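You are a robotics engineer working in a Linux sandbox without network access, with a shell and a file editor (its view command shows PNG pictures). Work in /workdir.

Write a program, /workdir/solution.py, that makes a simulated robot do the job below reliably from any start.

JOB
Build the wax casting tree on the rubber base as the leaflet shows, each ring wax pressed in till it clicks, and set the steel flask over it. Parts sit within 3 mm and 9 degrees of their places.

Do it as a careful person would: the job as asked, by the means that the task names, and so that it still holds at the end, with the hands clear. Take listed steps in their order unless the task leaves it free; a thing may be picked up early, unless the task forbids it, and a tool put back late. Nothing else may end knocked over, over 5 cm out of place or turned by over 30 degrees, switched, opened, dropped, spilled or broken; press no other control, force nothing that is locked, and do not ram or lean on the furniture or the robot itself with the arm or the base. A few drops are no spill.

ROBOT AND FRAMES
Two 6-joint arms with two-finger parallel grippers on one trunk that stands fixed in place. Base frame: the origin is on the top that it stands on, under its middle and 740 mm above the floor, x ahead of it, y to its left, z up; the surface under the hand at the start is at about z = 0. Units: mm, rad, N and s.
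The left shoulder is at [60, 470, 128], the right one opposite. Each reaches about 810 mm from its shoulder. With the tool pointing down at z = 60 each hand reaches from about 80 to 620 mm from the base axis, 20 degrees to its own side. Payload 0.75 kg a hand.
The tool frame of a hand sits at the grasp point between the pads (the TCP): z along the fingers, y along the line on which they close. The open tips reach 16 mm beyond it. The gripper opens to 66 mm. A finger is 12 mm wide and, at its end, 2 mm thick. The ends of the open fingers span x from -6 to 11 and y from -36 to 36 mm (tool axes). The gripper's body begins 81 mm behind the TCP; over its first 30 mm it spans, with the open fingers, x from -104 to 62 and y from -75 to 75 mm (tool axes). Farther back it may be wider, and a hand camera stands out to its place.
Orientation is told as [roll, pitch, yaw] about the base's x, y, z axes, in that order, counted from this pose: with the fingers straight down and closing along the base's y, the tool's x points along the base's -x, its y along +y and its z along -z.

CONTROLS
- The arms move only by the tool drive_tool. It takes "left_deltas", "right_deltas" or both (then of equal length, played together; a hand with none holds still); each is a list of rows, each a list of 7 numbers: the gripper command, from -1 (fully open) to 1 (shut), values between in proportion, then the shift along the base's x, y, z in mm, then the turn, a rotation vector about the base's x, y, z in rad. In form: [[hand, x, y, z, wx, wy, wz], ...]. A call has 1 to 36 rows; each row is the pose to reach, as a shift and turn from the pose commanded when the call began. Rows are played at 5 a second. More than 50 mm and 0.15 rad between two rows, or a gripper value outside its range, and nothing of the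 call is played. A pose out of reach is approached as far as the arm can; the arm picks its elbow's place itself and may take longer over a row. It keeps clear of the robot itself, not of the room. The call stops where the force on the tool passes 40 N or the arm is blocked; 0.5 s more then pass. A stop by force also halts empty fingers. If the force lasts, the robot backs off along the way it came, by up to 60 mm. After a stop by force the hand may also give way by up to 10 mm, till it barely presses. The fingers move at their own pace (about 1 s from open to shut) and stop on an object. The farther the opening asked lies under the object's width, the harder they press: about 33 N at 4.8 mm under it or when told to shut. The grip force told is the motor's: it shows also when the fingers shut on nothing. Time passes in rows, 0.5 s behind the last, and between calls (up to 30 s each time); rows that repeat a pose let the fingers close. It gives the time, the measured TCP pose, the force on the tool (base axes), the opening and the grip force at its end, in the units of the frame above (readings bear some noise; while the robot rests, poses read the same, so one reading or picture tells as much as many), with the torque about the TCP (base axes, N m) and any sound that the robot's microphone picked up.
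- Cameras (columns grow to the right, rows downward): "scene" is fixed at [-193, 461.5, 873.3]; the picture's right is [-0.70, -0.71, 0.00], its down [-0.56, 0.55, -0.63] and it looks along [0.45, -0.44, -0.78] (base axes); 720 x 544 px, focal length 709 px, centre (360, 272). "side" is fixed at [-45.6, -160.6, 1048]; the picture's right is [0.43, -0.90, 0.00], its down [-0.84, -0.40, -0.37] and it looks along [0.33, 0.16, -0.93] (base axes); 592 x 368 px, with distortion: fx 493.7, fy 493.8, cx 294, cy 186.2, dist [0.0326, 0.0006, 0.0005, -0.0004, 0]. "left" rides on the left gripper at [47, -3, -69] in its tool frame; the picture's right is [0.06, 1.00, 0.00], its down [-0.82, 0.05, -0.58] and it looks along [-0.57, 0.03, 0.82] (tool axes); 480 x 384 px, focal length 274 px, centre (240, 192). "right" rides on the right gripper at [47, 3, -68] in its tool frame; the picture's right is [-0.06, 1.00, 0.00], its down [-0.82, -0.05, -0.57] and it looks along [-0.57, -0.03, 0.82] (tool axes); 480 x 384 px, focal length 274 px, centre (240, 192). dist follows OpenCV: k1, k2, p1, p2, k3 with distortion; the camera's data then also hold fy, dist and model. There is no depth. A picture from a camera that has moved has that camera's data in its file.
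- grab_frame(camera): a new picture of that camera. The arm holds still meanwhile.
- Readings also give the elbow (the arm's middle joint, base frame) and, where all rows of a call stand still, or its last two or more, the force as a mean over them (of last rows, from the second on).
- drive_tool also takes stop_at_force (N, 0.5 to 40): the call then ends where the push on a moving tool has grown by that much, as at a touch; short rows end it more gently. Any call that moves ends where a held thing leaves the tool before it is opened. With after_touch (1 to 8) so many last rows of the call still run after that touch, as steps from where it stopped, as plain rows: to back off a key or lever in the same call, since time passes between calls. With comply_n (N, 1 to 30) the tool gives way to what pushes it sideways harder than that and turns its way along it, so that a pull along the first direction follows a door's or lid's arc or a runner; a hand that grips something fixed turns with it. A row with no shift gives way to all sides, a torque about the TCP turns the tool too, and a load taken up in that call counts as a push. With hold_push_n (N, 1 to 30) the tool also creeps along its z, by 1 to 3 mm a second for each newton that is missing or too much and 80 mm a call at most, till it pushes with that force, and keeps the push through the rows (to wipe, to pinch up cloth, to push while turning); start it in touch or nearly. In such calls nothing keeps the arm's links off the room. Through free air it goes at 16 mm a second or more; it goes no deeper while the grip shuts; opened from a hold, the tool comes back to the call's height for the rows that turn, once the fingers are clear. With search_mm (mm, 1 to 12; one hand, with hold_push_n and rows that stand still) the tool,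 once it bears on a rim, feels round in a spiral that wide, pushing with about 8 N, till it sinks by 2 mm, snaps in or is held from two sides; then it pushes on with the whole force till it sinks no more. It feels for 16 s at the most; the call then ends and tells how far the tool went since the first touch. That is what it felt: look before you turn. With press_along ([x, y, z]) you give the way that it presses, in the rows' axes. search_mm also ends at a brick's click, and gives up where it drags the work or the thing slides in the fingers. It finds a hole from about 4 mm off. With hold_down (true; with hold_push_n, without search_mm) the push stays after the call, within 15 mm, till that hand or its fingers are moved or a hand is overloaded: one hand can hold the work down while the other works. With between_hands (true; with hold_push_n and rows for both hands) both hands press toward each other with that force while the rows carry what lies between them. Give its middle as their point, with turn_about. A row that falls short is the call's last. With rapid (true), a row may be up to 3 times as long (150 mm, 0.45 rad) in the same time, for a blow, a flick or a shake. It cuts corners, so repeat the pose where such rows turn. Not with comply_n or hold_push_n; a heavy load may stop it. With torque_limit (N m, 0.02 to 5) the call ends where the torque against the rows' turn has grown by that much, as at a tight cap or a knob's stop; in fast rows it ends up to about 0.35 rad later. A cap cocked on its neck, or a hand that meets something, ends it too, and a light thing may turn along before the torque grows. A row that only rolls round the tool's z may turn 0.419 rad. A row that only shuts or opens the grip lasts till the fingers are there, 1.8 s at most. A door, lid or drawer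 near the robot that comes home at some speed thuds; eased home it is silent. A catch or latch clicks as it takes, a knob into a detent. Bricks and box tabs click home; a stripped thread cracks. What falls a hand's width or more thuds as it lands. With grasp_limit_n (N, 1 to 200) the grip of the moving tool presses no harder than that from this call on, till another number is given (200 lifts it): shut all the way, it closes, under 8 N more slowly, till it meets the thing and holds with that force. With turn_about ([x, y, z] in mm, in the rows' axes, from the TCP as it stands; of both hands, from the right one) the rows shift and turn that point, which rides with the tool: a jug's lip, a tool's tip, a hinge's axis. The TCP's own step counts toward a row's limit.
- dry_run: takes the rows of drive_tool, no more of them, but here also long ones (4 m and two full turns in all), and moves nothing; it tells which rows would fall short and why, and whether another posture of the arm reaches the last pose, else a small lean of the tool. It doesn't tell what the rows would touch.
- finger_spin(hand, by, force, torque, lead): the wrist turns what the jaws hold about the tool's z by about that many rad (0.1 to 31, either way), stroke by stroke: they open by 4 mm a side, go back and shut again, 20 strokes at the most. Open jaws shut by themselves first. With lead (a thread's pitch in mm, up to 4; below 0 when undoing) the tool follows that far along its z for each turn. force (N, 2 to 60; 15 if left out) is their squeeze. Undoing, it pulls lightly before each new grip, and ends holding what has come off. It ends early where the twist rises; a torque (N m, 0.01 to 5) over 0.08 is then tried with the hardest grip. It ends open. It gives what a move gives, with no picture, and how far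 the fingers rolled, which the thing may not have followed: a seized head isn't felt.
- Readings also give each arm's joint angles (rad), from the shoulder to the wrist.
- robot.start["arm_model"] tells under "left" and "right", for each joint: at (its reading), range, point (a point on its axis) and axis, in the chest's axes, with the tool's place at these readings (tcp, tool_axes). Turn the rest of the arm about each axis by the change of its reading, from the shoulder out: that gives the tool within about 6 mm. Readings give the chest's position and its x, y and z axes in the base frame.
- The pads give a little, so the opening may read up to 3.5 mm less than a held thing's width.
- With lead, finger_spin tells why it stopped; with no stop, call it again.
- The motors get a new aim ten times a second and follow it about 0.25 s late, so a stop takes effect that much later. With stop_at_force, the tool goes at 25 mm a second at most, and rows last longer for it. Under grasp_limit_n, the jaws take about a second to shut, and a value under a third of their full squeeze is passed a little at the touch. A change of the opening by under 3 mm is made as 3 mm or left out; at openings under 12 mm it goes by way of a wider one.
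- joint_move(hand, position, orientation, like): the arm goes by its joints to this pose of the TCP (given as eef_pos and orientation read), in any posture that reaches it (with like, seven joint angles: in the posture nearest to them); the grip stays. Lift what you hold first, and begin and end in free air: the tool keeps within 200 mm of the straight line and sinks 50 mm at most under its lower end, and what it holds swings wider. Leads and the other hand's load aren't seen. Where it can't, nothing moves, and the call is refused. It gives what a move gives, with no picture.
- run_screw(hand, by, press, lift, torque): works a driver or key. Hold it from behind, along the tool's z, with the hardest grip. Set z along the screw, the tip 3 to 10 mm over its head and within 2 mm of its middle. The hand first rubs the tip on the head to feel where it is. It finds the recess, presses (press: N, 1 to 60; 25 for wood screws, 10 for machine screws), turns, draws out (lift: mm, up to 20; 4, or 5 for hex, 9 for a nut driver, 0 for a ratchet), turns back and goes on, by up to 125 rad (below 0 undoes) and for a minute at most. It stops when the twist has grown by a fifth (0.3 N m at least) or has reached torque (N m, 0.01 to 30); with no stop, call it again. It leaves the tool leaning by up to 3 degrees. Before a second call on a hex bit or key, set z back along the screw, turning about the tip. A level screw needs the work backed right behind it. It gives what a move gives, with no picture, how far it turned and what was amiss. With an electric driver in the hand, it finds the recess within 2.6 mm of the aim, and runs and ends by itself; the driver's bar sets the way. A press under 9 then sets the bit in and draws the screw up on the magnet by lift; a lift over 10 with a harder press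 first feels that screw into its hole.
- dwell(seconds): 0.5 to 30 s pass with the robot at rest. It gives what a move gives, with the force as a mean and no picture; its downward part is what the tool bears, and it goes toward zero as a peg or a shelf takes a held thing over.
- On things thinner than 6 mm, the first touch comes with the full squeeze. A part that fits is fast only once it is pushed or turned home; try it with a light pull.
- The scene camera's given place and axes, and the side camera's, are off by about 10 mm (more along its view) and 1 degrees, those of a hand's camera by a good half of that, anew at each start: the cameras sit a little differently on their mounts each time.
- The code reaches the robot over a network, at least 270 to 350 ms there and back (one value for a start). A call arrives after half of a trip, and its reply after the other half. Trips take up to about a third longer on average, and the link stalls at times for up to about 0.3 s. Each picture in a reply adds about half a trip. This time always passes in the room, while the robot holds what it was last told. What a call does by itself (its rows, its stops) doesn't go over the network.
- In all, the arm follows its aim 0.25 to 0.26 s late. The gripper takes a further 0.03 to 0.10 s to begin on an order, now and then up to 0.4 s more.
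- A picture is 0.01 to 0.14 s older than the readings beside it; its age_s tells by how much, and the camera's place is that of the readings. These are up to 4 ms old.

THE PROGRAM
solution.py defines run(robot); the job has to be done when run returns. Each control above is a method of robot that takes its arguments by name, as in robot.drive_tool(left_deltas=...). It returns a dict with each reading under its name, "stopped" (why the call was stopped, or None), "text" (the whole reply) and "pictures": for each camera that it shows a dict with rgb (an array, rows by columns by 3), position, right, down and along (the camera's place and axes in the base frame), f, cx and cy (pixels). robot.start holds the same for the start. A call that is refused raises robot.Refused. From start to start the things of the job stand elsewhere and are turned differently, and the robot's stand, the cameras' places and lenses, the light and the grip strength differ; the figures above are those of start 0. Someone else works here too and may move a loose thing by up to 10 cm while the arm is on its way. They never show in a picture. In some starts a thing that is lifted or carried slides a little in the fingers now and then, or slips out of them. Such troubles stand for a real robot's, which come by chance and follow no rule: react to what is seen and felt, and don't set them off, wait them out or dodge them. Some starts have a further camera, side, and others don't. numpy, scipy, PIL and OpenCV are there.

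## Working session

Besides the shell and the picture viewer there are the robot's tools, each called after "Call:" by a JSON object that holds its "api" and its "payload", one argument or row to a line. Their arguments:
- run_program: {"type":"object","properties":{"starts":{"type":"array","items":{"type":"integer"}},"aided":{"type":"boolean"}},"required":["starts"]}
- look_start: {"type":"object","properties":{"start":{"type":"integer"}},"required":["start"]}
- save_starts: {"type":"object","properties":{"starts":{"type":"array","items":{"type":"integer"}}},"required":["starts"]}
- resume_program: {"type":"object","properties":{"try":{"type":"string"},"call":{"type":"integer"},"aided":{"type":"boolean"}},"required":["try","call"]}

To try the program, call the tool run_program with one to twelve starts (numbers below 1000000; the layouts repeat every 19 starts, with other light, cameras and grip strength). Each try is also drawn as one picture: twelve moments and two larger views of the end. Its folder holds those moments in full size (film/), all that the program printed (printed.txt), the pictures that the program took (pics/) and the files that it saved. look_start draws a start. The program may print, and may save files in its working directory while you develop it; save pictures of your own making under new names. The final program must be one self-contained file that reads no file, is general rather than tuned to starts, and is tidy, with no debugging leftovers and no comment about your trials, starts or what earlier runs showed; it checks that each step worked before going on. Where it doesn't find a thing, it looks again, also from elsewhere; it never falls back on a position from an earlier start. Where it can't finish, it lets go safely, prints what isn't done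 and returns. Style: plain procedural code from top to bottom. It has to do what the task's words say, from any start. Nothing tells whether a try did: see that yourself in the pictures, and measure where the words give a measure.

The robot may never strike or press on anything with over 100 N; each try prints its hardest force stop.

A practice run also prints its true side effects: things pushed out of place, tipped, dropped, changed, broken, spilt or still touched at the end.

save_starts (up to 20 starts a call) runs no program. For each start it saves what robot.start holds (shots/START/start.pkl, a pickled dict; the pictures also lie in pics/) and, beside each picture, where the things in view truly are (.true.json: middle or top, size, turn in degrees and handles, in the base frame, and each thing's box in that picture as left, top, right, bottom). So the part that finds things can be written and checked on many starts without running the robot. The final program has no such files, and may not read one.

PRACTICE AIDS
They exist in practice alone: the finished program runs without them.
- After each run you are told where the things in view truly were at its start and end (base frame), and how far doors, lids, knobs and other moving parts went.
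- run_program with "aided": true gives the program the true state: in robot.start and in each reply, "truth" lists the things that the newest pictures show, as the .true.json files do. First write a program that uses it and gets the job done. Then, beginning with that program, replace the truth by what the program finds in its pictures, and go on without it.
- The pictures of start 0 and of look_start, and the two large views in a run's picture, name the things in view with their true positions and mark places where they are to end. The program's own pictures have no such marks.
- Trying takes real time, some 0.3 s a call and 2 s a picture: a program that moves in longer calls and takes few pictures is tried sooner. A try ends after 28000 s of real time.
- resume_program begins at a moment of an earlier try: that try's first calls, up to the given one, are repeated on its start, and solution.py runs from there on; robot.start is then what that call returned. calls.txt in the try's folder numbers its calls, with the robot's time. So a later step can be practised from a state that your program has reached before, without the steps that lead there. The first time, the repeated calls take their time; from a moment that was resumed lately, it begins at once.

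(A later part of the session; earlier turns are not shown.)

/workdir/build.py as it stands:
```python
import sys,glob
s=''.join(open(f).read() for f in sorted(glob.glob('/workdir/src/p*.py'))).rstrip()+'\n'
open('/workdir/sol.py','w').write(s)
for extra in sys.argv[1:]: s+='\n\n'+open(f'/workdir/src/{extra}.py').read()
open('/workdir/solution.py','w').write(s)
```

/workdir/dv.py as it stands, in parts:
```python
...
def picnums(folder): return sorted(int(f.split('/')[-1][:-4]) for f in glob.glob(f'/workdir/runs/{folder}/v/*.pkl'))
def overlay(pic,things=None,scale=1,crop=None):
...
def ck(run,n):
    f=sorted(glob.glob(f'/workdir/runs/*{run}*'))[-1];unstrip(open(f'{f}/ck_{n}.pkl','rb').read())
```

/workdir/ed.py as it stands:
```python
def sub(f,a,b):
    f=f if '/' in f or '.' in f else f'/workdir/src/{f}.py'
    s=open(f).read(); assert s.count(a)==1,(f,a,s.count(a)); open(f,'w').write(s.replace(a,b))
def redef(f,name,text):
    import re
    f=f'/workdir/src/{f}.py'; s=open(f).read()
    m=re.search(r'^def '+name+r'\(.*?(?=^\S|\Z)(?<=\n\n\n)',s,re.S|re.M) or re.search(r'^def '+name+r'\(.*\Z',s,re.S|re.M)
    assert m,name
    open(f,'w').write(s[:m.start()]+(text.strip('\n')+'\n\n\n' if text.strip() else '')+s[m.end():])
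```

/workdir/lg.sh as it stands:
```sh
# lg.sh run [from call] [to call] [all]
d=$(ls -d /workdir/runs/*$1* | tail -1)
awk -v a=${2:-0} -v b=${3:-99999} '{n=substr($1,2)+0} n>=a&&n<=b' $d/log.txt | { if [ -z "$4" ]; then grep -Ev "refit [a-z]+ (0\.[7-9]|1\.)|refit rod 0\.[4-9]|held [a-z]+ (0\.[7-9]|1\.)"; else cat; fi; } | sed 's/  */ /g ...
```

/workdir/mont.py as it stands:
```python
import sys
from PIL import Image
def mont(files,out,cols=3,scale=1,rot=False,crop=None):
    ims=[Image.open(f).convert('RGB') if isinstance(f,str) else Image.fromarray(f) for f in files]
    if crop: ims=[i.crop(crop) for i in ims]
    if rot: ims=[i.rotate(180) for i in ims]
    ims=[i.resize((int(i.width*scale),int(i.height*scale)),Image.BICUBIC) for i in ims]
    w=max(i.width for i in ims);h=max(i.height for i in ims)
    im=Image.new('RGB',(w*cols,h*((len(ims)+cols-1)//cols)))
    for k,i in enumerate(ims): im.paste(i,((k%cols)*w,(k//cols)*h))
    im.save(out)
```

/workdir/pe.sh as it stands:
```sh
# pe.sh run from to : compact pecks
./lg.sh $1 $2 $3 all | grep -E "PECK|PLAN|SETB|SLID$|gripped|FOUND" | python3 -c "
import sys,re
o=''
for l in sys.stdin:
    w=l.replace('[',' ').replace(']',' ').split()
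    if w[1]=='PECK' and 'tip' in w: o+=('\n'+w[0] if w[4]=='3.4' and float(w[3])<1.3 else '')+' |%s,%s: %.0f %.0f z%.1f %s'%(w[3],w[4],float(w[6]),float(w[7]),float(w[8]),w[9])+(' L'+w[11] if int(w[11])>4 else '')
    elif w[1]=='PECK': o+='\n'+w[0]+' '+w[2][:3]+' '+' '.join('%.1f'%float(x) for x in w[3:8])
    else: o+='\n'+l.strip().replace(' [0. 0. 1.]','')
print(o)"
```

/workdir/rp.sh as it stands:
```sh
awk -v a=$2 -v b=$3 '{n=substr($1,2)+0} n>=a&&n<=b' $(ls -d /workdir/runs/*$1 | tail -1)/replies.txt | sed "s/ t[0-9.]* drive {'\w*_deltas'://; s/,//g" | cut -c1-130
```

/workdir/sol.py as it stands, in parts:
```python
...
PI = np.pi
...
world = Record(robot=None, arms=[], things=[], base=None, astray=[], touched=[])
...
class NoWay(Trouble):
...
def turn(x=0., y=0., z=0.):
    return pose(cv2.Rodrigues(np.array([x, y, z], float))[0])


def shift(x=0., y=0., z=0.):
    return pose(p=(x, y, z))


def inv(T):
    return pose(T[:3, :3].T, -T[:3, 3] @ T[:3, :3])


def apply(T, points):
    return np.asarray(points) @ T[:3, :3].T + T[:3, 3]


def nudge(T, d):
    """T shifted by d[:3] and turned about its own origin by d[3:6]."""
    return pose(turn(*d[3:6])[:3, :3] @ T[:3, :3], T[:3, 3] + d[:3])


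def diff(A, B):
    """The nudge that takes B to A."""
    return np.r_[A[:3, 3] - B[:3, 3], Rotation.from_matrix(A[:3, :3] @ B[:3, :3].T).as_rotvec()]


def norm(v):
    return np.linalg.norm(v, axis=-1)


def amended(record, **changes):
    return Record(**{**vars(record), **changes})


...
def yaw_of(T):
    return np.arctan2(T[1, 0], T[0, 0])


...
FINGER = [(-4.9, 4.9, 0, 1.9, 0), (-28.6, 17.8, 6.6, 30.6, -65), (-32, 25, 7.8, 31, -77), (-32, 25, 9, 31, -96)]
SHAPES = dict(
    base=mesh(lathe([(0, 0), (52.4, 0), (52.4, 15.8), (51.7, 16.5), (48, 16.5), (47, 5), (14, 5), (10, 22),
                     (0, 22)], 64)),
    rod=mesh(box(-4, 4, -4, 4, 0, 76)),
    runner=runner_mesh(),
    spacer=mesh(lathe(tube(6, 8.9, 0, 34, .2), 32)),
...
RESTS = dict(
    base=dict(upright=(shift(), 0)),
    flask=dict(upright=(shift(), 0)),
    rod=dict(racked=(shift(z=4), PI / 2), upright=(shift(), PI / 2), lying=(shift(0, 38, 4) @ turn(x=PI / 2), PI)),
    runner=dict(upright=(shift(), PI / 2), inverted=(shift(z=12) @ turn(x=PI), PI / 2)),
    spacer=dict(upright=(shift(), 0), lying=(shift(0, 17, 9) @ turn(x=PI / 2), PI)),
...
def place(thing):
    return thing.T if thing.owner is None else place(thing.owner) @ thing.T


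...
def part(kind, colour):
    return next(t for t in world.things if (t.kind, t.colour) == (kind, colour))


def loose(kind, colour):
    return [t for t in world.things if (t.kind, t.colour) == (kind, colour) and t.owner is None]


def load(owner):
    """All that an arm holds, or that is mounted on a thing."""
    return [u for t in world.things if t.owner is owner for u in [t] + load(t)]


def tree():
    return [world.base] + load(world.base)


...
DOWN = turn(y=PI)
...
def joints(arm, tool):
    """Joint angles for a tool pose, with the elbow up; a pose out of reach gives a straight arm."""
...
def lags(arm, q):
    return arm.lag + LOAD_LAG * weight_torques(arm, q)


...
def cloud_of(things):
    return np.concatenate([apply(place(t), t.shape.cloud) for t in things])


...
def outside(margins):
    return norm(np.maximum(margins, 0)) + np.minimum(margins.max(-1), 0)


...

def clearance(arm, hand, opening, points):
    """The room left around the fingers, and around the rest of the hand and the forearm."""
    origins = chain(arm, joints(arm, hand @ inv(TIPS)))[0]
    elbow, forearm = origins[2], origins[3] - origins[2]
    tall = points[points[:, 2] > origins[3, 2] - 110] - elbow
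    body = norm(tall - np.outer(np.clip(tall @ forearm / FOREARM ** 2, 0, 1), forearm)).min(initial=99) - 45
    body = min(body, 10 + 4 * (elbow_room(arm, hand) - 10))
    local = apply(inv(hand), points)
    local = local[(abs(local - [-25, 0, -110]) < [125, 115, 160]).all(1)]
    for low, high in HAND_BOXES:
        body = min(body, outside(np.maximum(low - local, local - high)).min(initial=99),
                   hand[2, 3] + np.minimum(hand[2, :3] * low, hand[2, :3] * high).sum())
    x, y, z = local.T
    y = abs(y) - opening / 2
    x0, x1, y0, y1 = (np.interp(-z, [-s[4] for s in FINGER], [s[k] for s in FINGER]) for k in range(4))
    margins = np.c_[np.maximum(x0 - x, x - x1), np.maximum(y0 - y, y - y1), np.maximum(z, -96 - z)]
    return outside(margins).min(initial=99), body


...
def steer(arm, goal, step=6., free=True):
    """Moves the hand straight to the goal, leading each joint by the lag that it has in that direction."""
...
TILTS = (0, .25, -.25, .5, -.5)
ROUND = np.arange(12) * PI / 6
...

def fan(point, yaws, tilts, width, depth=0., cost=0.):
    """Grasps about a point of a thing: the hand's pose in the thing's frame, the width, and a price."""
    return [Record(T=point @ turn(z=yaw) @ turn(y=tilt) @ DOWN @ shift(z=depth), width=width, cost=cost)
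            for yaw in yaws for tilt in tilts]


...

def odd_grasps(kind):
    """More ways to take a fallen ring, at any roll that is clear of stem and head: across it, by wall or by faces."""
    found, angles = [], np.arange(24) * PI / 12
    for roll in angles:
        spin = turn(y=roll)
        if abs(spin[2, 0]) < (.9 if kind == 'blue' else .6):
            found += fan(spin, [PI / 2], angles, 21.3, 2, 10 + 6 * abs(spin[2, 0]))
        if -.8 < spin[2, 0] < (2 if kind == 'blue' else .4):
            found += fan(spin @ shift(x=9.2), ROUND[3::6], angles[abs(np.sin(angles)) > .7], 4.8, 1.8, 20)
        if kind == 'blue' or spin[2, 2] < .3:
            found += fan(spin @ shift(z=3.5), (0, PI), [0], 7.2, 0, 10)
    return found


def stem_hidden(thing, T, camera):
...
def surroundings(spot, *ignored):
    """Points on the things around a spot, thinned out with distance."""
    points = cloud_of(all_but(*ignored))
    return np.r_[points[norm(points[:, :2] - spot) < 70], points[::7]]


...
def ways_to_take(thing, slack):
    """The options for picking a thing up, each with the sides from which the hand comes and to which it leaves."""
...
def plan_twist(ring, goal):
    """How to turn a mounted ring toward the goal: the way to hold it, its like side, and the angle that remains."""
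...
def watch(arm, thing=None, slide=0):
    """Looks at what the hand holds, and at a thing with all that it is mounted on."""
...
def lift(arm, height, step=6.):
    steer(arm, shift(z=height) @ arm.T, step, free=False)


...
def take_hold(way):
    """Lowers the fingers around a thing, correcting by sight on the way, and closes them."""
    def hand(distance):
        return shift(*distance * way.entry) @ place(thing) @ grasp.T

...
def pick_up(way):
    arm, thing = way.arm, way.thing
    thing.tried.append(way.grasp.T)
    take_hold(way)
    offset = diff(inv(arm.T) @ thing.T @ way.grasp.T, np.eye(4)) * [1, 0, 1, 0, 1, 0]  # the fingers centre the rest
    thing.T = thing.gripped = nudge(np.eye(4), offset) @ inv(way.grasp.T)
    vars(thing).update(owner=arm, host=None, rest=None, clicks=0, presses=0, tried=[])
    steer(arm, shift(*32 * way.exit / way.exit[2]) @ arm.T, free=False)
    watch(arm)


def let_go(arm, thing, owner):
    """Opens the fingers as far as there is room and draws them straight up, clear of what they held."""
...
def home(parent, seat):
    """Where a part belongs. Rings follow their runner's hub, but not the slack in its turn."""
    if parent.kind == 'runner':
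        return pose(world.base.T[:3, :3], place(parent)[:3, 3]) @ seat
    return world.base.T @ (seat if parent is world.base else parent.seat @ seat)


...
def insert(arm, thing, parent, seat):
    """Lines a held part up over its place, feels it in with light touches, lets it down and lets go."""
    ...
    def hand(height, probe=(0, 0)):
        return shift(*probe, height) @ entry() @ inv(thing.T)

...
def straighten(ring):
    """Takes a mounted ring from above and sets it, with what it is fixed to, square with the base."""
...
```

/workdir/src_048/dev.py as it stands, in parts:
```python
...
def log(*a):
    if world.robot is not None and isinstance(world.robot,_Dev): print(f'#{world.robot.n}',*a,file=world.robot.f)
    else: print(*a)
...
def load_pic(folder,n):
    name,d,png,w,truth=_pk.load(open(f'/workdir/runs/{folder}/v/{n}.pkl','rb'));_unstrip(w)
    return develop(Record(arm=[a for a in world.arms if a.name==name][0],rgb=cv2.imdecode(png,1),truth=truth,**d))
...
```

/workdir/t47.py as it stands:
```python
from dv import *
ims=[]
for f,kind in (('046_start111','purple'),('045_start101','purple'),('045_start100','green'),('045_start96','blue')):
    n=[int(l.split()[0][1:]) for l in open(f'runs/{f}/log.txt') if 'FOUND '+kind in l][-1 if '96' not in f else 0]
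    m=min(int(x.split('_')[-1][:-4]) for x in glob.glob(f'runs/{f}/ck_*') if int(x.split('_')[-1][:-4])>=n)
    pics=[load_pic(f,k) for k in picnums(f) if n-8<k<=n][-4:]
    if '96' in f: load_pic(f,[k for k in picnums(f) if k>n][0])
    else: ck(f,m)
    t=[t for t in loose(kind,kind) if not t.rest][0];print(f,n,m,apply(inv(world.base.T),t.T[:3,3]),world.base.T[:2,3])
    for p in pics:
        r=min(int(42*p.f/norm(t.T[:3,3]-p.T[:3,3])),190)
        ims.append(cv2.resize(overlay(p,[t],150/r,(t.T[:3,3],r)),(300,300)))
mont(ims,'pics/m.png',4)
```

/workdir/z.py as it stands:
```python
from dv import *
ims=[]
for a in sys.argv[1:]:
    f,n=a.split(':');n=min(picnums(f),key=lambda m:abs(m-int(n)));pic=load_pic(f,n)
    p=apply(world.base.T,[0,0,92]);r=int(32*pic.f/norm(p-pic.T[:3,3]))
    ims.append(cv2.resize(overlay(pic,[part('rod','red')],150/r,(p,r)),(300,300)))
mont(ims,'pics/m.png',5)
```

```bash
cd /workdir && ./lg.sh 048_start118 585 650 all | grep -v "refit \(base\|rod\|runner\|blue\|green\|spacer\)" | cut -c1-170 | head -60; ./py z.py 048_start118:597 048_start118:603 048_start118:606 048_start118:614 048_start118:622 048_start118:630 048_start118:636 048_start118:645 048_start118:660 048_start118:690
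```

```text
#587 gripped purple 13.3 7.8 [0.14 -0.32 1.51 0.1 0.2 -0.06]
#589 refit purple 1.00 196 [0.43 -0.65 -0.13 -2.11 -0.73 2.11] [0. 2.25 0.08 2.11]
#589 STRAIGHTEN [-0.38 -1.32 0. -0. -0. 91.67]
#591 refit purple 0.69 152 [0.21 -4.05 0.44 0.55 -1.16 1.44] [0.44 0.55 -1.16 1.44]
#591 STRAIGHTEN [-0.33 3.1 -0. 0. 0. -1.19]
#593 refit purple 0.76 157 [0.68 -3.09 0.77 1.47 -0.97 -0.22] [0.77 1.47 -0.97 -0.22]
#593 STRAIGHTEN [-0.8 2.15 -0. -0. 0. 0.35]
#599 refit purple 0.59 145 [2.37 1.62 -0.32 -0.14 1.55 4.49] [-0.32 -0.14 1.55 4.49]
#599 refit purple 0.54 144 [-0.17 0.06 0.04 0.33 -0.21 2.61] [-0.29 0.1 1.28 2.61]
#600 refit purple 0.55 144 [-0.01 -0. 0.01 -0.15 -0.62 1.2 ] [-0.31 -0.37 0.88 1.19]
#600 ASKEW? purple [2.48 2.57 -0.31 -0.94 0.99 5.54] 5.546255698877893
#603 refit purple 0.33 166 [-1.27 -1.04 0.27 0.43 -1.76 0.24] [-0.04 0.04 -0.9 0.23]
#603 SETBACK the purple ring does not show where it was 
#603 CHECKPOINT setback real 1323s sim 1150s
#606 refit purple 0.49 149 [-1.4 -1.22 0.31 0.75 -1.15 -0.15] [0. 0.37 -0.28 -0.15]
#608 refit purple 0.59 196 [0.42 1.41 -1.13 0.09 -1.27 1.28] [-1.44 -0.3 -0.42 1.27]
#611 refit purple 0.70 137 [-0.23 -1.18 1.12 -0.05 1.66 -0.84] [-0.32 -0.35 1.23 -0.83]
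#611 refit purple 0.70 140 [-0.02 0.01 -0. 0.08 0.06 -0.19] [-0.33 -0.26 1.3 -0.2 ]
#611 ASKEW? purple [2.65 2.8 -0.33 -0.8 1.42 5.8 ] 5.80632387591427
#614 refit purple 0.29 163 [-0.02 -0.02 0.22 -0.13 -1.74 -4.47] [-0.11 -0.34 -0.43 -4.48]
#614 SETBACK the purple ring does not show where it was 
#614 CHECKPOINT setback real 1347s sim 1180s
#617 refit purple 0.34 148 [-2.26 -1.7 0.3 -0.42 0.39 0.24] [-0.02 -0.69 1.69 0.23]
#619 refit purple 0.60 198 [0.29 1.15 -1.15 0.3 -1.91 1.78] [-1.48 0.01 -0.61 1.77]
#622 refit purple 0.53 132 [-0.46 -1.1 1.2 -0.38 0.89 0.91] [-0.27 -0.35 0.26 0.92]
#622 SETBACK the purple ring does not show where it was 
#622 CHECKPOINT setback real 1367s sim 1202s
#626 refit purple 0.50 137 [-0.5 -1.75 1.2 0.03 1.21 -0.09] [-0.28 0.05 0.58 -0.08]
#628 refit purple 0.47 207 [-5.05 -1.33 0.47 -0.45 1.25 -3.91] [-1. -0.44 0.61 -3.9 ]
#630 refit purple 0.41 127 [-1.17 -2.67 1.3 -0.1 0.99 -3.99] [-0.18 -0.1 0.36 -3.98]
#638 make_out purple [303.11 6.18 92.7 ] 0.88 [0.88 0.88 0.88 0.87 0.87 0.86 0.83 0.56] [303.47 5.4 90.2 ] [0.95 -0.01 0.31]
#638 FOUND purple None False [303.47 5.4 90.2 ] [0.95 -0.01 0.31]
#638 PLAN purple left 89 None [302.31 2.99 94.97] 14 [-0.48 0. -0.88] [0.6 0. 0.8]
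#641 refit purple 0.85 91 [0.76 -0.21 0.25 -0.13 0.37 -0.09] [0.25 -0.13 0.37 -0.09]
#643 refit purple 0.81 95 [-0.02 -0.03 0.17 -0.23 -0.2 -0.17] [0.17 -0.23 -0.2 -0.17]
#646 refit purple 0.74 95 [-0.25 -0.01 0.14 -0.37 0.38 -0.26] [0.14 -0.37 0.38 -0.26]
#648 gripped purple 13.3 8.4 [1.39 -1.08 -0.49 0.23 0.31 0.28]
```

View /workdir/pics/m.png

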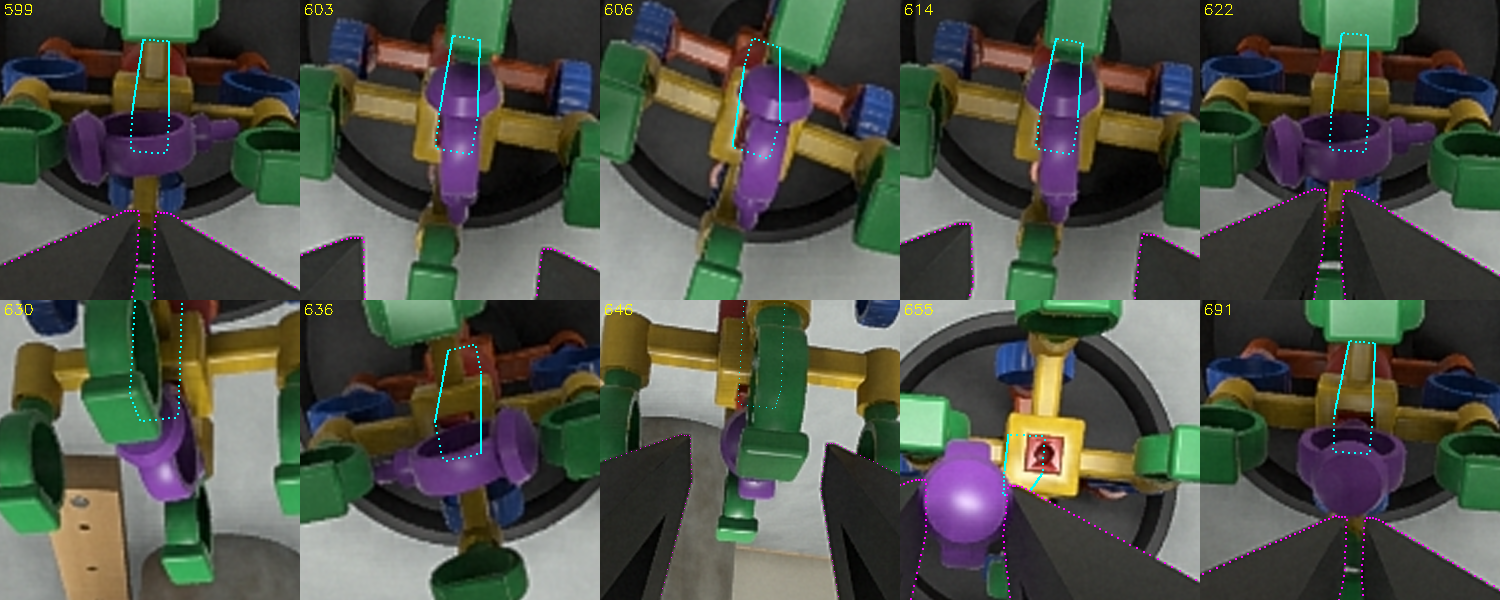

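```bash
cd /workdir && ./rp.sh 048_start118 583 598; ./py - <<'E'
from dv import *
f='048_start118';ims=[]
for n in [n for n in picnums(f) if 576<n<599]:
    pic=load_pic(f,n);t=part('purple','purple');B=world.base.T
    print(n,apply(inv(B),pic.hand[:3,3]),(inv(B)@pic.hand)[:3,2],pic.opening,joints(pic.arm,pic.read))
    ims.append(overlay(pic,[t],2.3,(apply(pic.hand,[0,0,2]),65)))
mont(ims,'pics/m.png',5)
E
./pe.sh 048_start118 545 585; grep -h "STRAIGHTEN" -A0 runs/048_*/log.txt | awk '{print}' | grep -A2 -E " -?(8|9)[0-9]\.[0-9 ]*\]" | grep -v "^--" | tr -s ' ' | cut -c1-70
```

```text
#583 3} [298.7 0.4 117.8] F[5.4 -9.8 4.1] o23.6 g0.1 
#585 3} [297.6 -0.8 114.2] F[-8.0 15.4 -3.6] o23.6 g0.1 
#586 3} [299.2 -1.2 117.2] F[-7.7 14.7 -3.7] o23.6 g0.0 
#587 2 'grasp_limit_n': 7} [299.2 -1.4 117.4] F[-4.1 4.8 0.1] o13.3 g7.8 
#588 2 'grasp_limit_n': 12} [299.3 -1.4 117.4] F[-2.9 5.9 -0.3] o13.3 g9.7 
#590 29} [304.6 -5.6 123.6] F[9.6 -16.6 4.8] o13.3 g9.6 
#592 6} [305.1 -4.2 123.6] F[9.0 -17.8 5.0] o13.3 g9.7 
#594 6} [305.1 -4.2 123.6] F[8.9 -17.3 4.9] o13.3 g9.9 
#595 2} [305.4 -3.0 122.9] F[5.8 -12.2 1.3] o23.2 g0.0 
#596 8} [305.1 -2.7 145.0] F[0.6 -1.4 -5.2] o23.2 g0.0 
#597 17} [300.1 -1.3 154.0] F[5.1 -8.6 3.3] o23.2 g0.0 
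#598 2} [300.0 -0.9 150.1] F[5.4 -11.2 3.5] o2.5 g0.1 
578 [ -3.83  -3.12 147.52] [ 0.02 -0.   -1.  ] 23.6 [-1.1   0.6   0.91 -0.01  1.6   1.72]
580 [ -2.99   0.49 119.54] [-0.01 -0.01 -1.  ] 23.6 [-1.1   0.63  0.94 -0.    1.57  1.82]
584 [ -2.68   0.51 102.63] [-0.04  0.01 -1.  ] 23.6 [-1.11  0.67  0.93  0.02  1.57  1.81]
589 [ -1.16   0.38 102.3 ] [-0.07 -0.   -1.  ] 13.3 [-1.11  0.7   0.88  0.02  1.61  1.83]
591 [  1.42  -0.61 108.32] [ 0.02 -0.06 -1.  ] 13.3 [-1.07  0.66  0.92 -0.06  1.54  0.27]
593 [  0.64   0.61 108.09] [ 0.04 -0.06 -1.  ] 13.3 [-1.07  0.64  0.96 -0.06  1.51  0.29]

#547 gripped purple 21.1 8.0 [1.65 0.33 -0.27 -0.13 0.4 -0.26]
#567 pur 0.8 1.5 -6.8 0.0 -0.5
#589 STRAIGHTEN [-0.38 -1.32 0. -0. -0. 91.67]
#591 STRAIGHTEN [-0.33 3.1 -0. 0. 0. -1.19]
#682 STRAIGHTEN [ 0.27 0.05 -0. 0. 0. 86.49]
#684 STRAIGHTEN [ 0.03 1.01 -0. -0. 0. 0.17]
#671 STRAIGHTEN [ 0.33 1.5 -0. 0. 0. 92.77]
#673 STRAIGHTEN [ 0.43 -1.16 -0. -0. -0. -3.19]
#788 STRAIGHTEN [ 1.17 0.37 -0. 0. -0. 89.09]
#790 STRAIGHTEN [-0.05 -0.58 -0. -0. 0. 0.88]
#555 STRAIGHTEN [-1.99 -0.95 -0. -0. -0. 87.37]
#557 STRAIGHTEN [-1.28 -0.78 -0. 0. -0. -0.5 ]
#619 STRAIGHTEN [ -0.56 1.49 -0. 0. -0. -86.33]
#621 STRAIGHTEN [ 0.34 0.83 -0. -0. -0. 0.02]
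#618 STRAIGHTEN [ -2.38 -0.15 -0. 0. -0. -86.15]
#620 STRAIGHTEN [-0.79 -0.04 0. -0. -0. 0.1 ]
#780 STRAIGHTEN [ -2.71 -1.18 -0. -0. -0. -92.31]
#782 STRAIGHTEN [-0.33 0.79 -0. -0. 0. 1.83]
#668 STRAIGHTEN [ 1.31 0.19 0. -0. -0. 82.84]
#670 STRAIGHTEN [ 1. 0.1 -0. -0. 0. 7.51]
#587 STRAIGHTEN [-0.62 0.2 -0. -0. -0. 88.14]
#589 STRAIGHTEN [-1.5 -1.08 -0. 0. 0. 3.26]
#745 STRAIGHTEN [ -0.34 0.58 -0. -0. 0. -89.89]
#747 STRAIGHTEN [-1.26 0.26 -0. -0. 0. -0.51]
```

View /workdir/pics/m.png

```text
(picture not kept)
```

```bash
cd /workdir && cat > t48.py <<'E'
from dv import *
import re
for f in sorted(glob.glob('runs/04[468]_*')):
    f=f[5:];L=open(f'runs/{f}/log.txt').read().splitlines();o=[];cur=None
    for l in L:
        if 'gripped' in l: cur=[l.split()[2]];o.append(cur)
        if 'STRAIGHTEN' in l: cur.append((int(l.split()[0][1:]),float(l.replace(']',' ').split()[-1])))
    s=''
    for c in o:
        if len(c)>2:
            z=[]
            for n,a in c[1:]:
                d=pickle.load(open(f'runs/{f}/v/{n}.pkl','rb'))[1];z.append(d['hand'][2,3])
            s+=f' {c[0][:3]}{c[1][1]:.0f}:'+','.join(f'{x-z[0]:.1f}' for x in z[1:])
    print(f[-3:],s)
E
./py t48.py
```

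```text
t57  blu-1:-0.2,-0.1 blu-3:-0.4,-0.1 blu-2:-1.4 pur-90:1.3,0.2
t58  blu2:-0.6 blu6:-0.5 gre-2:0.6,-0.8 gre5:-0.8,-1.0 gre4:-0.2 pur-88:-0.9,-1.1 pur-4:0.4,0.9
t59  blu0:-0.5,-0.7
t61  blu79:0.7 gre6:1.5 pur91:0.5,0.6
t62  blu-6:-0.6 blu-3:0.2 gre12:3.0,-1.3 gre2:-0.2 pur86:0.2,0.5
t64  blu3:-0.0 blu7:-0.0,-0.3 blu-4:-1.9 pur-92:0.6,0.6
t67  blu-1:-0.0 pur91:0.0,0.2
t70  blu-5:-0.3 pur-87:-0.2,1.2
t73  blu10:0.0,-0.3 blu0:-0.3,-0.2
t75  blu4:-0.4 blu3:-0.2,-0.2 gre-3:-0.8 gre5:-0.7,-0.5 gre-2:-0.7 gre-5:-0.3,-1.0 gre-10:-0.6
106  blu1:0.3,0.1 blu1:1.4,1.1 blu-6:0.8,0.3 pur-81:0.6,0.6
107 
108  blu8:-0.7 pur-88:-0.7,-0.1
109  blu34:-0.1,0.1 blu7:-0.3 blu-22:0.1 pur-88:0.1 pur-2:0.7
110  blu4:0.0 gre-5:0.0 pur89:0.5,0.0
111  blu4:0.8,-0.6 blu-1:0.1 blu-7:1.3,-0.2
112  blu2:-0.0,-0.3 blu-8:-0.3 blu4:0.3,-0.0 blu5:-0.3 blu-20:-0.0
113  blu-1:-0.4 blu2:-0.2
114  blu5:-0.0 pur-94:0.5,0.2 pur-3:-0.5,-0.6
115  blu-6:-0.3,-0.0 blu7:-0.7,-0.6 gre0:-1.5,0.1 pur91:0.3,1.1
116  gre5:-0.3 gre-5:0.1 pur-94:-0.5,0.1
117  blu3:-1.1,0.1
118  blu-7:-0.7,-0.2 blu3:-1.1 pur92:5.9,5.8 pur86:-0.3,-0.3
119  gre-4:0.3,-0.5 pur93:-0.3,0.3
122  blu4:-0.1,-1.1 blu1:-0.2 blu5:-0.3,-0.4 blu7:-0.1 blu-4:-0.2 gre-3:-0.3 gre-3:-0.1,0.0 pur89:0.5
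123  gre4:-1.0,-0.7 pur87:-0.1,0.3
124  blu3:-0.4,-0.4 blu-3:0.2 pur-86:0.0 pur-1:0.2
126  pur-86:-0.0 pur-2:-0.3 gre3:-0.2
130  blu34:-0.6 blu3:-0.0,-0.4 blu5:-0.7 gre-3:0.5,-0.5 pur-92:1.7,-0.4
131  blu0:-0.5,-0.8 gre4:0.6,0.6 pur83:0.4,0.4 pur-6:-0.2,-0.1
132  blu5:-0.4 pur88:0.2,0.2
136  blu-7:-0.6,-0.3 blu0:-0.2,-0.3 blu4:-0.0,-0.1 gre-14:0.2 gre7:-0.5,-0.0 pur-90:0.5,0.3 gre1:0.1
```

```bash
cd /workdir && ./py - <<'E'
from dv import *
f='048_start118'
for n in [n for n in picnums(f) if 560<n<612 or 676<n<690]:
    pic=load_pic(f,n);a=pic.arm;q=joints(a,a.read)
    print(n,a.name[0],'q',(q[:3]*1e3).round(),'read-aim',((q-joints(a,a.aim))*1e3).round()[:5],'lags',(lags(a,q)[:,:5]*1e3).round().tolist(),'aimz %.1f readz %.1f'%(a.aim[2,3],a.read[2,3]))
E
./rp.sh 048_start118 576 586
```

```text
567 r q [ 882.  401. 1591.] read-aim [ 1.  4. -7. -5.  3.] lags [[4.0, 34.0, 13.0, -1.0, 4.0], [-2.0, 6.0, -2.0, -6.0, -2.0]] aimz 100.7 readz 100.5
570 r q [ 882.  359. 1526.] read-aim [ 1. 37. 11.  5.  1.] lags [[4.0, 34.0, 13.0, -2.0, 4.0], [-2.0, 6.0, -2.0, -6.0, -1.0]] aimz 160.8 readz 138.3
574 r q [1097.  659.  844.] read-aim [-2. 21.  7. -1. -3.] lags [[4.0, 39.0, 13.0, 1.0, 3.0], [-2.0, 7.0, -2.0, -4.0, -3.0]] aimz 162.1 readz 148.9
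578 l q [-1104.   597.   905.] read-aim [-5. -0. 28.  3. -4.] lags [[4.0, 41.0, 11.0, 5.0, 8.0], [-2.0, 8.0, -6.0, -1.0, -1.0]] aimz 171.6 readz 163.3
580 l q [-1099.   633.   937.] read-aim [-1.  5.  3. -3.  6.] lags [[4.0, 42.0, 11.0, 5.0, 7.0], [-2.0, 7.0, -3.0, -2.0, -2.0]] aimz 138.6 readz 134.8
584 l q [-1108.   668.   932.] read-aim [-3. 16.  9.  1. -3.] lags [[3.0, 42.0, 10.0, 5.0, 6.0], [-3.0, 7.0, 1.0, -2.0, -3.0]] aimz 128.8 readz 117.8
589 l q [-1107.   700.   878.] read-aim [-1. 16.  3.  1.  2.] lags [[3.0, 42.0, 10.0, 5.0, 5.0], [-3.0, 7.0, 1.0, -2.0, -3.0]] aimz 126.8 readz 117.4
591 l q [-1074.   664.   921.] read-aim [-4. 27.  6.  4. -1.] lags [[3.0, 42.0, 11.0, 4.0, 7.0], [-3.0, 7.0, 1.0, -2.0, -1.0]] aimz 140.2 readz 123.6
593 l q [-1071.   644.   957.] read-aim [-2. 33. -4. -1.  4.] lags [[3.0, 42.0, 11.0, 4.0, 7.0], [-3.0, 7.0, 1.0, -2.0, -1.0]] aimz 140.0 readz 123.6
599 l q [-1101.   633.   886.] read-aim [ 1. 23.  8.  2. -3.] lags [[3.0, 41.0, 10.0, 5.0, 6.0], [-3.0, 7.0, 1.0, -2.0, -2.0]] aimz 164.5 readz 150.1
600 l q [-1101.   633.   886.] read-aim [ 1. 23.  8.  2. -3.] lags [[3.0, 41.0, 10.0, 5.0, 6.0], [-3.0, 7.0, 1.0, -2.0, -2.0]] aimz 164.5 readz 150.1
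603 l q [-1084.   639.   831.] read-aim [-2. 10. 11.  1.  0.] lags [[3.0, 42.0, 11.0, 4.0, 7.0], [-3.0, 7.0, 1.0, -3.0, -1.0]] aimz 172.0 readz 163.3
606 l q [-1090.   652.   768.] read-aim [-0.  8.  9.  1. -1.] lags [[3.0, 42.0, 11.0, 3.0, 7.0], [-3.0, 7.0, 1.0, -3.0, -1.0]] aimz 182.4 readz 175.6
608 l q [-769.  733.  826.] read-aim [-3. 11. -0.  9. -0.] lags [[3.0, 42.0, 10.0, 10.0, 5.0], [-3.0, 7.0, 1.0, 3.0, -3.0]] aimz 166.6 readz 160.0
611 l q [-1092.   636.   902.] read-aim [ 1. 33.  8. -1. -1.] lags [[3.0, 41.0, 10.0, 5.0, 6.0], [-3.0, 7.0, 1.0, -2.0, -2.0]] aimz 163.5 readz 143.6
678 l q [-1100.   595.  1055.] read-aim [-2. 41. -2.  6.  3.] lags [[2.0, 39.0, 13.0, 9.0, 3.0], [-3.0, 8.0, -2.0, -2.0, -3.0]] aimz 140.5 readz 119.7
682 l q [-1102.   568.  1112.] read-aim [ 1. 36.  0.  0.  3.] lags [[2.0, 39.0, 14.0, 9.0, 3.0], [-3.0, 8.0, -1.0, -2.0, -3.0]] aimz 136.5 readz 117.2
684 l q [-1131.   655.   961.] read-aim [ 1.  7. 17. -4. -8.] lags [[2.0, 41.0, 14.0, 7.0, 4.0], [-3.0, 9.0, -1.0, -3.0, -2.0]] aimz 125.4 readz 116.7
686 l q [-1131.   654.   963.] read-aim [-3. 44. -8.  3.  7.] lags [[2.0, 41.0, 14.0, 7.0, 4.0], [-3.0, 9.0, -1.0, -3.0, -2.0]] aimz 137.7 readz 116.7
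#576 28} [347.5 -455.6 255.3] F[10.1 1.9 3.8] o2.5 g0.1 
#577 21} [295.2 1.2 163.3] F[-7.4 13.6 -3.6] o23.6 g0.0 
#579 7} [298.9 1.2 134.8] F[-0.4 -0.9 3.1] o23.6 g0.1 
#581 5} [297.8 -0.8 118.8] F[-5.2 11.4 -2.5] o23.6 g0.1 
#582 3} [298.7 -1.4 121.2] F[2.7 -6.5 -4.1] o23.6 g0.0 
#583 3} [298.7 0.4 117.8] F[5.4 -9.8 4.1] o23.6 g0.1 
#585 3} [297.6 -0.8 114.2] F[-8.0 15.4 -3.6] o23.6 g0.1 
#586 3} [299.2 -1.2 117.2] F[-7.7 14.7 -3.7] o23.6 g0.0 
```

```bash
cd /workdir && ./py - <<'E'
from ed import *
redef('p8','straighten','''def straighten(ring):
    """Takes a mounted ring from above and sets it, with what it is fixed to, square with the base."""
    parent, seat = ring.owner, ring.seat
    way, S, remainder = plan_twist(ring, home(parent, seat))
    take_hold(way)
    ring.T = ring.T @ S
    arm, height, gripped = way.arm, way.arm.T[2, 3] - .5, inv(way.arm.T) @ place(ring)
    for _ in range(3):
        watch(arm, ring)
        error = diff(home(parent, seat) @ turn(z=-remainder), place(ring)) * [1, 1, 0, 0, 0, 1]
        log('STRAIGHTEN', error * DEG)
        if norm(error * [1, 1, 0, 0, 0, 30]) < 1:
            break
        grip, error[2] = inv(place(ring)) @ arm.T, height - arm.T[2, 3]
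        steer(arm, nudge(place(ring), error) @ grip, 2, free=False)
        if ring.clicks < 1 and arm.T[2, 3] > height + 3.5:  # drawn out of its socket
            log('DRAWN OUT')
            vars(ring).update(owner=arm, T=gripped, gripped=gripped)
            lift(arm, 20)
            return insert(arm, ring, parent, seat)
        ring.T = seat @ turn(z=yaw_of(inv(place(parent)) @ arm.T @ inv(grip)))
    let_go(arm, ring, parent)
''')
E
python3 build.py dev full; ./py t47.py
```

```text
046_start111 732 732 [34.56 10.14 15.77] [ 385.5  -148.63]
045_start101 628 628 [16.55 20.42 19.03] [294.22  -1.48]
045_start100 474 487 [ 11.49 -31.7   15.94] [332.83   7.24]
045_start96 235 247 [ 27.04 -16.29   9.02] [295.09  16.68]
```

View /workdir/pics/m.png

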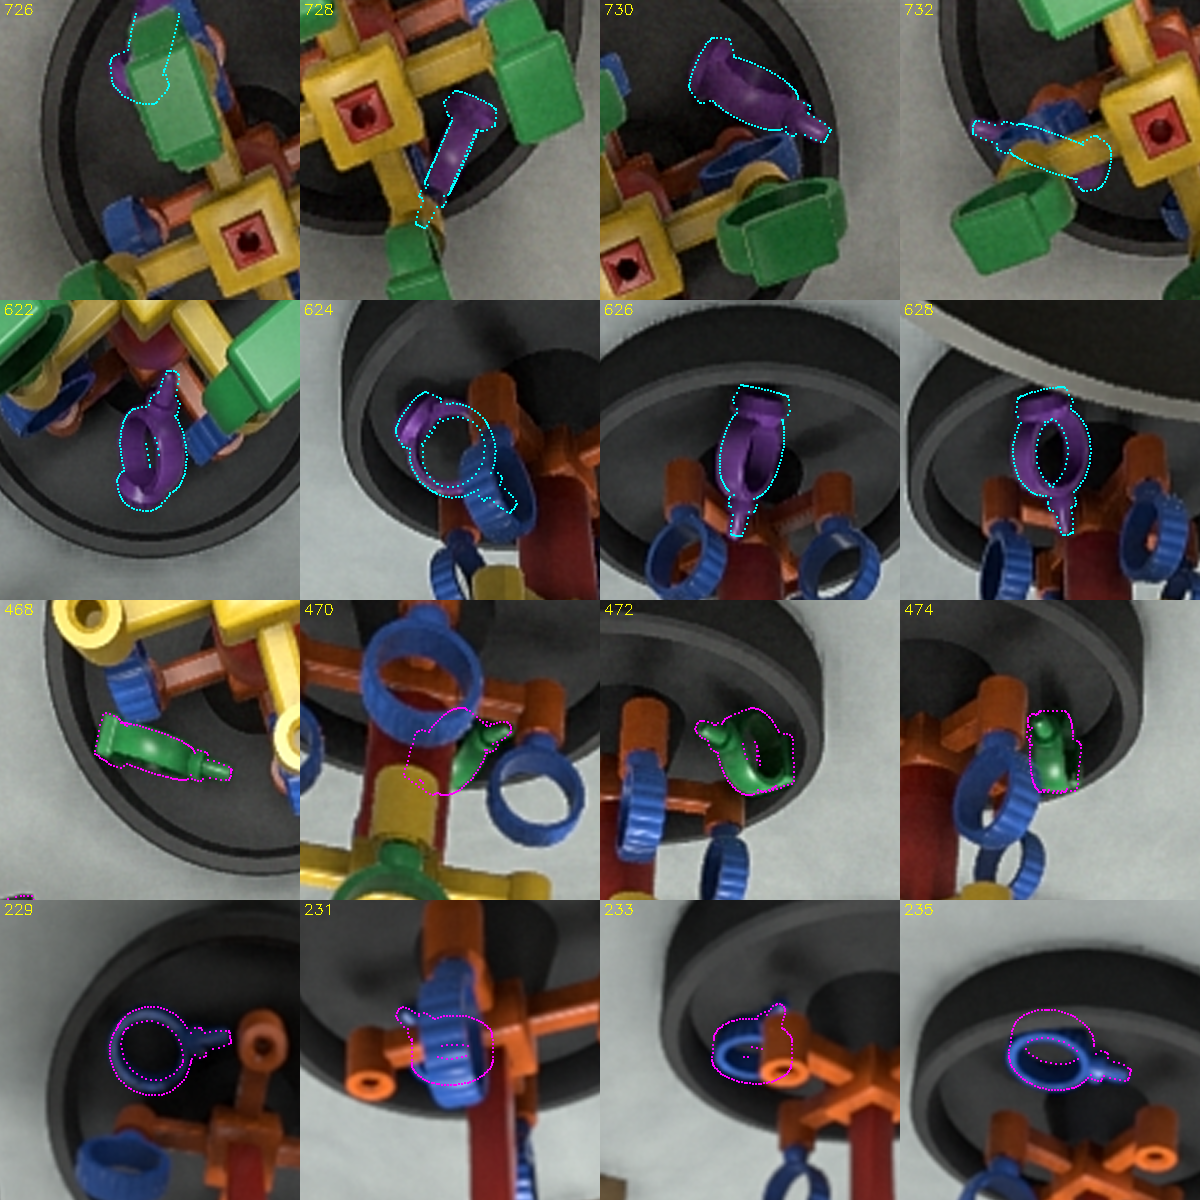

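```bash
cd /workdir; cat > t49.py <<'E'
from dv import *
import dv
dv.log=lambda *a:None
def cases():
    for f,n,k in (('046_start111',732,'purple'),('045_start101',628,'purple'),('045_start100',487,'green')):
        ck(f,n);t=[t for t in loose(k,k) if not t.rest][0];t.tried=[];yield f,t
        rng=np.random.default_rng(1);near=cKDTree(cloud_of(tree())[cloud_of(tree())[:,2]>world.base.T[2,3]+6.5])
        for mode in ('flat','flat','flat','edge','edge','edge'):
            while 1:
                lie=RESTS[k]['lying'][0] if mode=='flat' else shift(z=10.5)@turn(y=1.85)
                t.T=world.base.T@turn(z=rng.uniform(0,6.3))@shift(rng.uniform(23,37),0,5)@turn(z=rng.uniform(0,6.3))@lie
                c=cloud_of([t]);r=norm(apply(inv(world.base.T),c)[:,:2])
                if near.query(c)[0].min()>1.5 and r.max()<47 and r.min()>13: break
            yield mode,t
if __name__=='__main__':
  for name,t in cases():
    o=[];t0=time.time()
    for sl in (0,.5,1):
        W=ways_to_take(t,sl)
        o.append(f'{len(W)}'+(' w%.0f c%.0f lean%.1f side%.1f ex%.1f room%.1f'%(W[0].grasp.width,W[0].cost,np.arccos(-(t.T@W[0].grasp.T)[2,2]),(t.T@W[0].grasp.T)[2,1],W[0].exit[2],clearance(W[0].arm,t.T@W[0].grasp.T,W[0].opening,surroundings(t.T[:2,3],t))[0]) if W else ''))
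    p=apply(inv(world.base.T),t.T[:3,3]);w=t.T[:3,3]-world.base.T[:3,3]
    print(name,'az%.0f w%.0f'%(np.degrees(np.arctan2(p[1],p[0]))%90,np.degrees(np.arctan2(w[1],w[0]))),' | '.join(o),f'{time.time()-t0:.0f}s',flush=True)
E
./py t49.py
```

```text
046_start111 az16 w-83 0 | 0 | 0 1s
flat az72 w-117 0 | 0 | 0 3s
flat az29 w-161 0 | 0 | 0 3s
flat az10 w-90 0 | 0 | 0 2s
edge az29 w19 0 | 0 | 0 0s
edge az23 w-77 0 | 0 | 0 0s
edge az80 w160 0 | 0 | 2 w7 c93 lean0.8 side0.0 ex0.8 room0.3 1s
045_start101 az51 w-34 0 | 0 | 0 1s
flat az72 w-103 0 | 0 | 0 3s
flat az29 w-147 0 | 0 | 0 4s
flat az10 w-75 0 | 0 | 0 3s
edge az29 w34 0 | 0 | 0 1s
edge az23 w-63 0 | 0 | 0 0s
edge az30 w-145 0 | 0 | 0 1s
045_start100 az20 w-20 0 | 0 | 0 0s
flat az72 w32 0 | 0 | 2 w21 c115 lean0.3 side0.0 ex0.6 room-1.4 2s
flat az29 w-12 0 | 0 | 1 w5 c154 lean0.8 side-0.0 ex0.6 room-1.2 2s
flat az10 w60 0 | 0 | 1 w5 c132 lean0.6 side0.0 ex0.8 room-1.4 3s
edge az29 w169 0 | 0 | 0 1s
edge az10 w-30 0 | 0 | 1 w7 c84 lean0.5 side0.0 ex0.8 room-0.9 1s
edge az23 w72 0 | 0 | 0 1s
```

```bash
cd /workdir && ./py - <<'E'
from ed import *
sub('p5','''    x, y, z = local.T
    y = abs(y) - opening / 2
    x0, x1, y0, y1 = (np.interp(-z, [-s[4] for s in FINGER], [s[k] for s in FINGER]) for k in range(4))
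    margins = np.c_[np.maximum(x0 - x, x - x1), np.maximum(y0 - y, y - y1), np.maximum(z, -96 - z)]
    return outside(margins).min(initial=99), body
''','''    return finger_room(local, opening), body
''')
sub('p5','''def clearance(''','''def finger_room(points, opening):
    """How far the fingers stay from these points of the hand's frame."""
    x, y, z = points.T
    y = abs(y) - opening / 2
    x0, x1, y0, y1 = (np.interp(-z, [-s[4] for s in FINGER], [s[k] for s in FINGER]) for k in range(4))
    margins = np.c_[np.maximum(x0 - x, x - x1), np.maximum(y0 - y, y - y1), np.maximum(z, -96 - z)]
    return outside(margins).min(initial=99)


def clearance(''')
redef('p6','fan','''def fan(point, yaws, tilts, width, depth=0., cost=0.):
    """Grasps about a point of a thing: the hand's pose in the thing's frame, the width, and a price."""
    return [Record(T=point @ turn(z=yaw) @ turn(y=tilt) @ DOWN @ shift(z=depth), width=width, cost=cost, skew=shift())
            for yaw in yaws for tilt in tilts]
''')
redef('p6','odd_grasps','''def odd_grasps(kind):
    """More ways to take a fallen ring: across it, by its wall, faces or head, and also askew, as it gives way."""
    angles, cloud = np.arange(24) * PI / 12, SHAPES[kind].cloud
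    found = [] if kind == 'blue' else fan(shift(z=10), (0, PI), angles, dict(green=9.8, purple=14)[kind], 4.5, 12)
    for spin in [turn(y=roll) for roll in angles]:
        found += fan(spin, [PI / 2], angles, 21.3, 2, 10 + 6 * abs(spin[2, 0]))
        found += fan(spin @ shift(x=9.2), ROUND[3::6], angles[abs(np.sin(angles)) > .7], 4.8, 1.8, 20)
        found += fan(spin @ shift(z=9.5), (0, PI), (0, .4, -.4), 7.2, 5.5, 10)
    ends = cloud[norm(cloud[:, ::2]) > 11]
    found = [grasp for grasp in found if finger_room(apply(inv(grasp.T), ends), grasp.width) > -.4]
    return [amended(grasp, T=grasp.T @ turn(x, 0, z), skew=turn(x, 0, z), cost=grasp.cost + 20 * np.hypot(x, z))
            for grasp in found for x in TILTS[:5 if grasp.width < 8 else 3]
            for z in TILTS[:5 if 5 < grasp.width < 15 else 1]]
''')
sub('p8','nudge(np.eye(4), offset) @ inv(way.grasp.T)','nudge(np.eye(4), offset) @ way.grasp.skew @ inv(way.grasp.T)')
E
python3 build.py dev full; ./py t49.py
```

```text
046_start111 az16 w-83 5 w5 c127 lean0.6 side-0.4 ex0.8 room2.2 | 21 w5 c120 lean0.6 side-0.4 ex0.8 room3.1 | 38 w7 c113 lean0.7 side-0.0 ex0.8 room-0.3 13s
flat az72 w-117 0 | 0 | 3 w5 c153 lean0.4 side-0.3 ex0.8 room-1.0 9s
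flat az29 w-161 0 | 0 | 4 w21 c173 lean0.7 side-0.2 ex0.6 room-1.2 12s
flat az10 w-90 0 | 0 | 10 w5 c149 lean0.6 side0.1 ex0.8 room-0.9 10s
edge az29 w19 0 | 0 | 2 w7 c149 lean0.8 side-0.6 ex0.8 room-1.1 15s
edge az23 w-77 2 w5 c151 lean0.7 side0.4 ex0.8 room2.0 | 3 w5 c146 lean0.7 side0.4 ex0.8 room2.0 | 19 w7 c116 lean0.5 side0.4 ex0.8 room0.1 19s
edge az80 w160 24 w7 c131 lean0.6 side-0.1 ex0.8 room2.4 | 39 w7 c107 lean0.8 side0.0 ex0.8 room0.8 | 39 w7 c92 lean0.8 side0.0 ex0.8 room0.4 18s
045_start101 az51 w-34 6 w7 c105 lean0.6 side0.2 ex0.8 room3.2 | 7 w7 c102 lean0.6 side0.2 ex0.8 room3.2 | 16 w7 c98 lean0.6 side0.1 ex0.8 room2.3 24s
flat az72 w-103 0 | 0 | 1 w5 c176 lean0.7 side0.3 ex0.6 room-1.4 15s
flat az29 w-147 0 | 0 | 0 14s
flat az10 w-75 0 | 0 | 8 w5 c168 lean0.7 side0.1 ex0.6 room-0.7 13s
edge az29 w34 9 w5 c139 lean0.7 side-0.4 ex0.8 room3.0 | 31 w7 c110 lean0.5 side-0.4 ex0.8 room1.1 | 39 w7 c104 lean0.5 side-0.4 ex0.8 room1.8 17s
edge az23 w-63 0 | 2 w5 c157 lean0.7 side0.4 ex0.8 room0.1 | 6 w7 c124 lean0.5 side0.4 ex0.8 room-1.1 20s
edge az30 w-145 7 w5 c138 lean0.9 side-0.6 ex0.6 room2.8 | 14 w5 c134 lean0.9 side-0.6 ex0.6 room3.3 | 35 w14 c126 lean0.8 side-0.2 ex0.6 room-1.0 21s
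045_start100 az20 w-20 7 w5 c129 lean0.7 side0.4 ex0.8 room4.0 | 17 w7 c108 lean0.8 side-0.1 ex0.8 room-0.0 | 37 w7 c95 lean0.6 side-0.0 ex0.8 room-0.7 15s
flat az72 w32 0 | 0 | 4 w21 c115 lean0.3 side0.0 ex0.6 room-1.4 12s
flat az29 w-12 0 | 0 | 6 w5 c117 lean0.6 side-0.2 ex0.8 room-0.1 12s
flat az10 w60 0 | 0 | 24 w5 c132 lean0.6 side0.0 ex0.8 room-1.4 18s
edge az29 w169 31 w7 c122 lean0.6 side-0.2 ex0.8 room1.3 | 40 w7 c108 lean0.5 side0.5 ex0.8 room0.7 | 40 w7 c101 lean0.5 side0.5 ex0.8 room1.7 17s
edge az10 w-30 21 w7 c109 lean0.4 side-0.1 ex0.8 room1.8 | 37 w7 c82 lean0.4 side0.1 ex0.8 room2.3 | 37 w7 c68 lean0.4 side0.0 ex0.8 room-0.1 16s
edge az23 w72 8 w5 c144 lean0.7 side-0.1 ex0.8 room1.8 | 13 w5 c135 lean0.7 side-0.1 ex0.8 room2.0 | 31 w7 c107 lean0.9 side-0.0 ex0.8 room-0.4 18s
```

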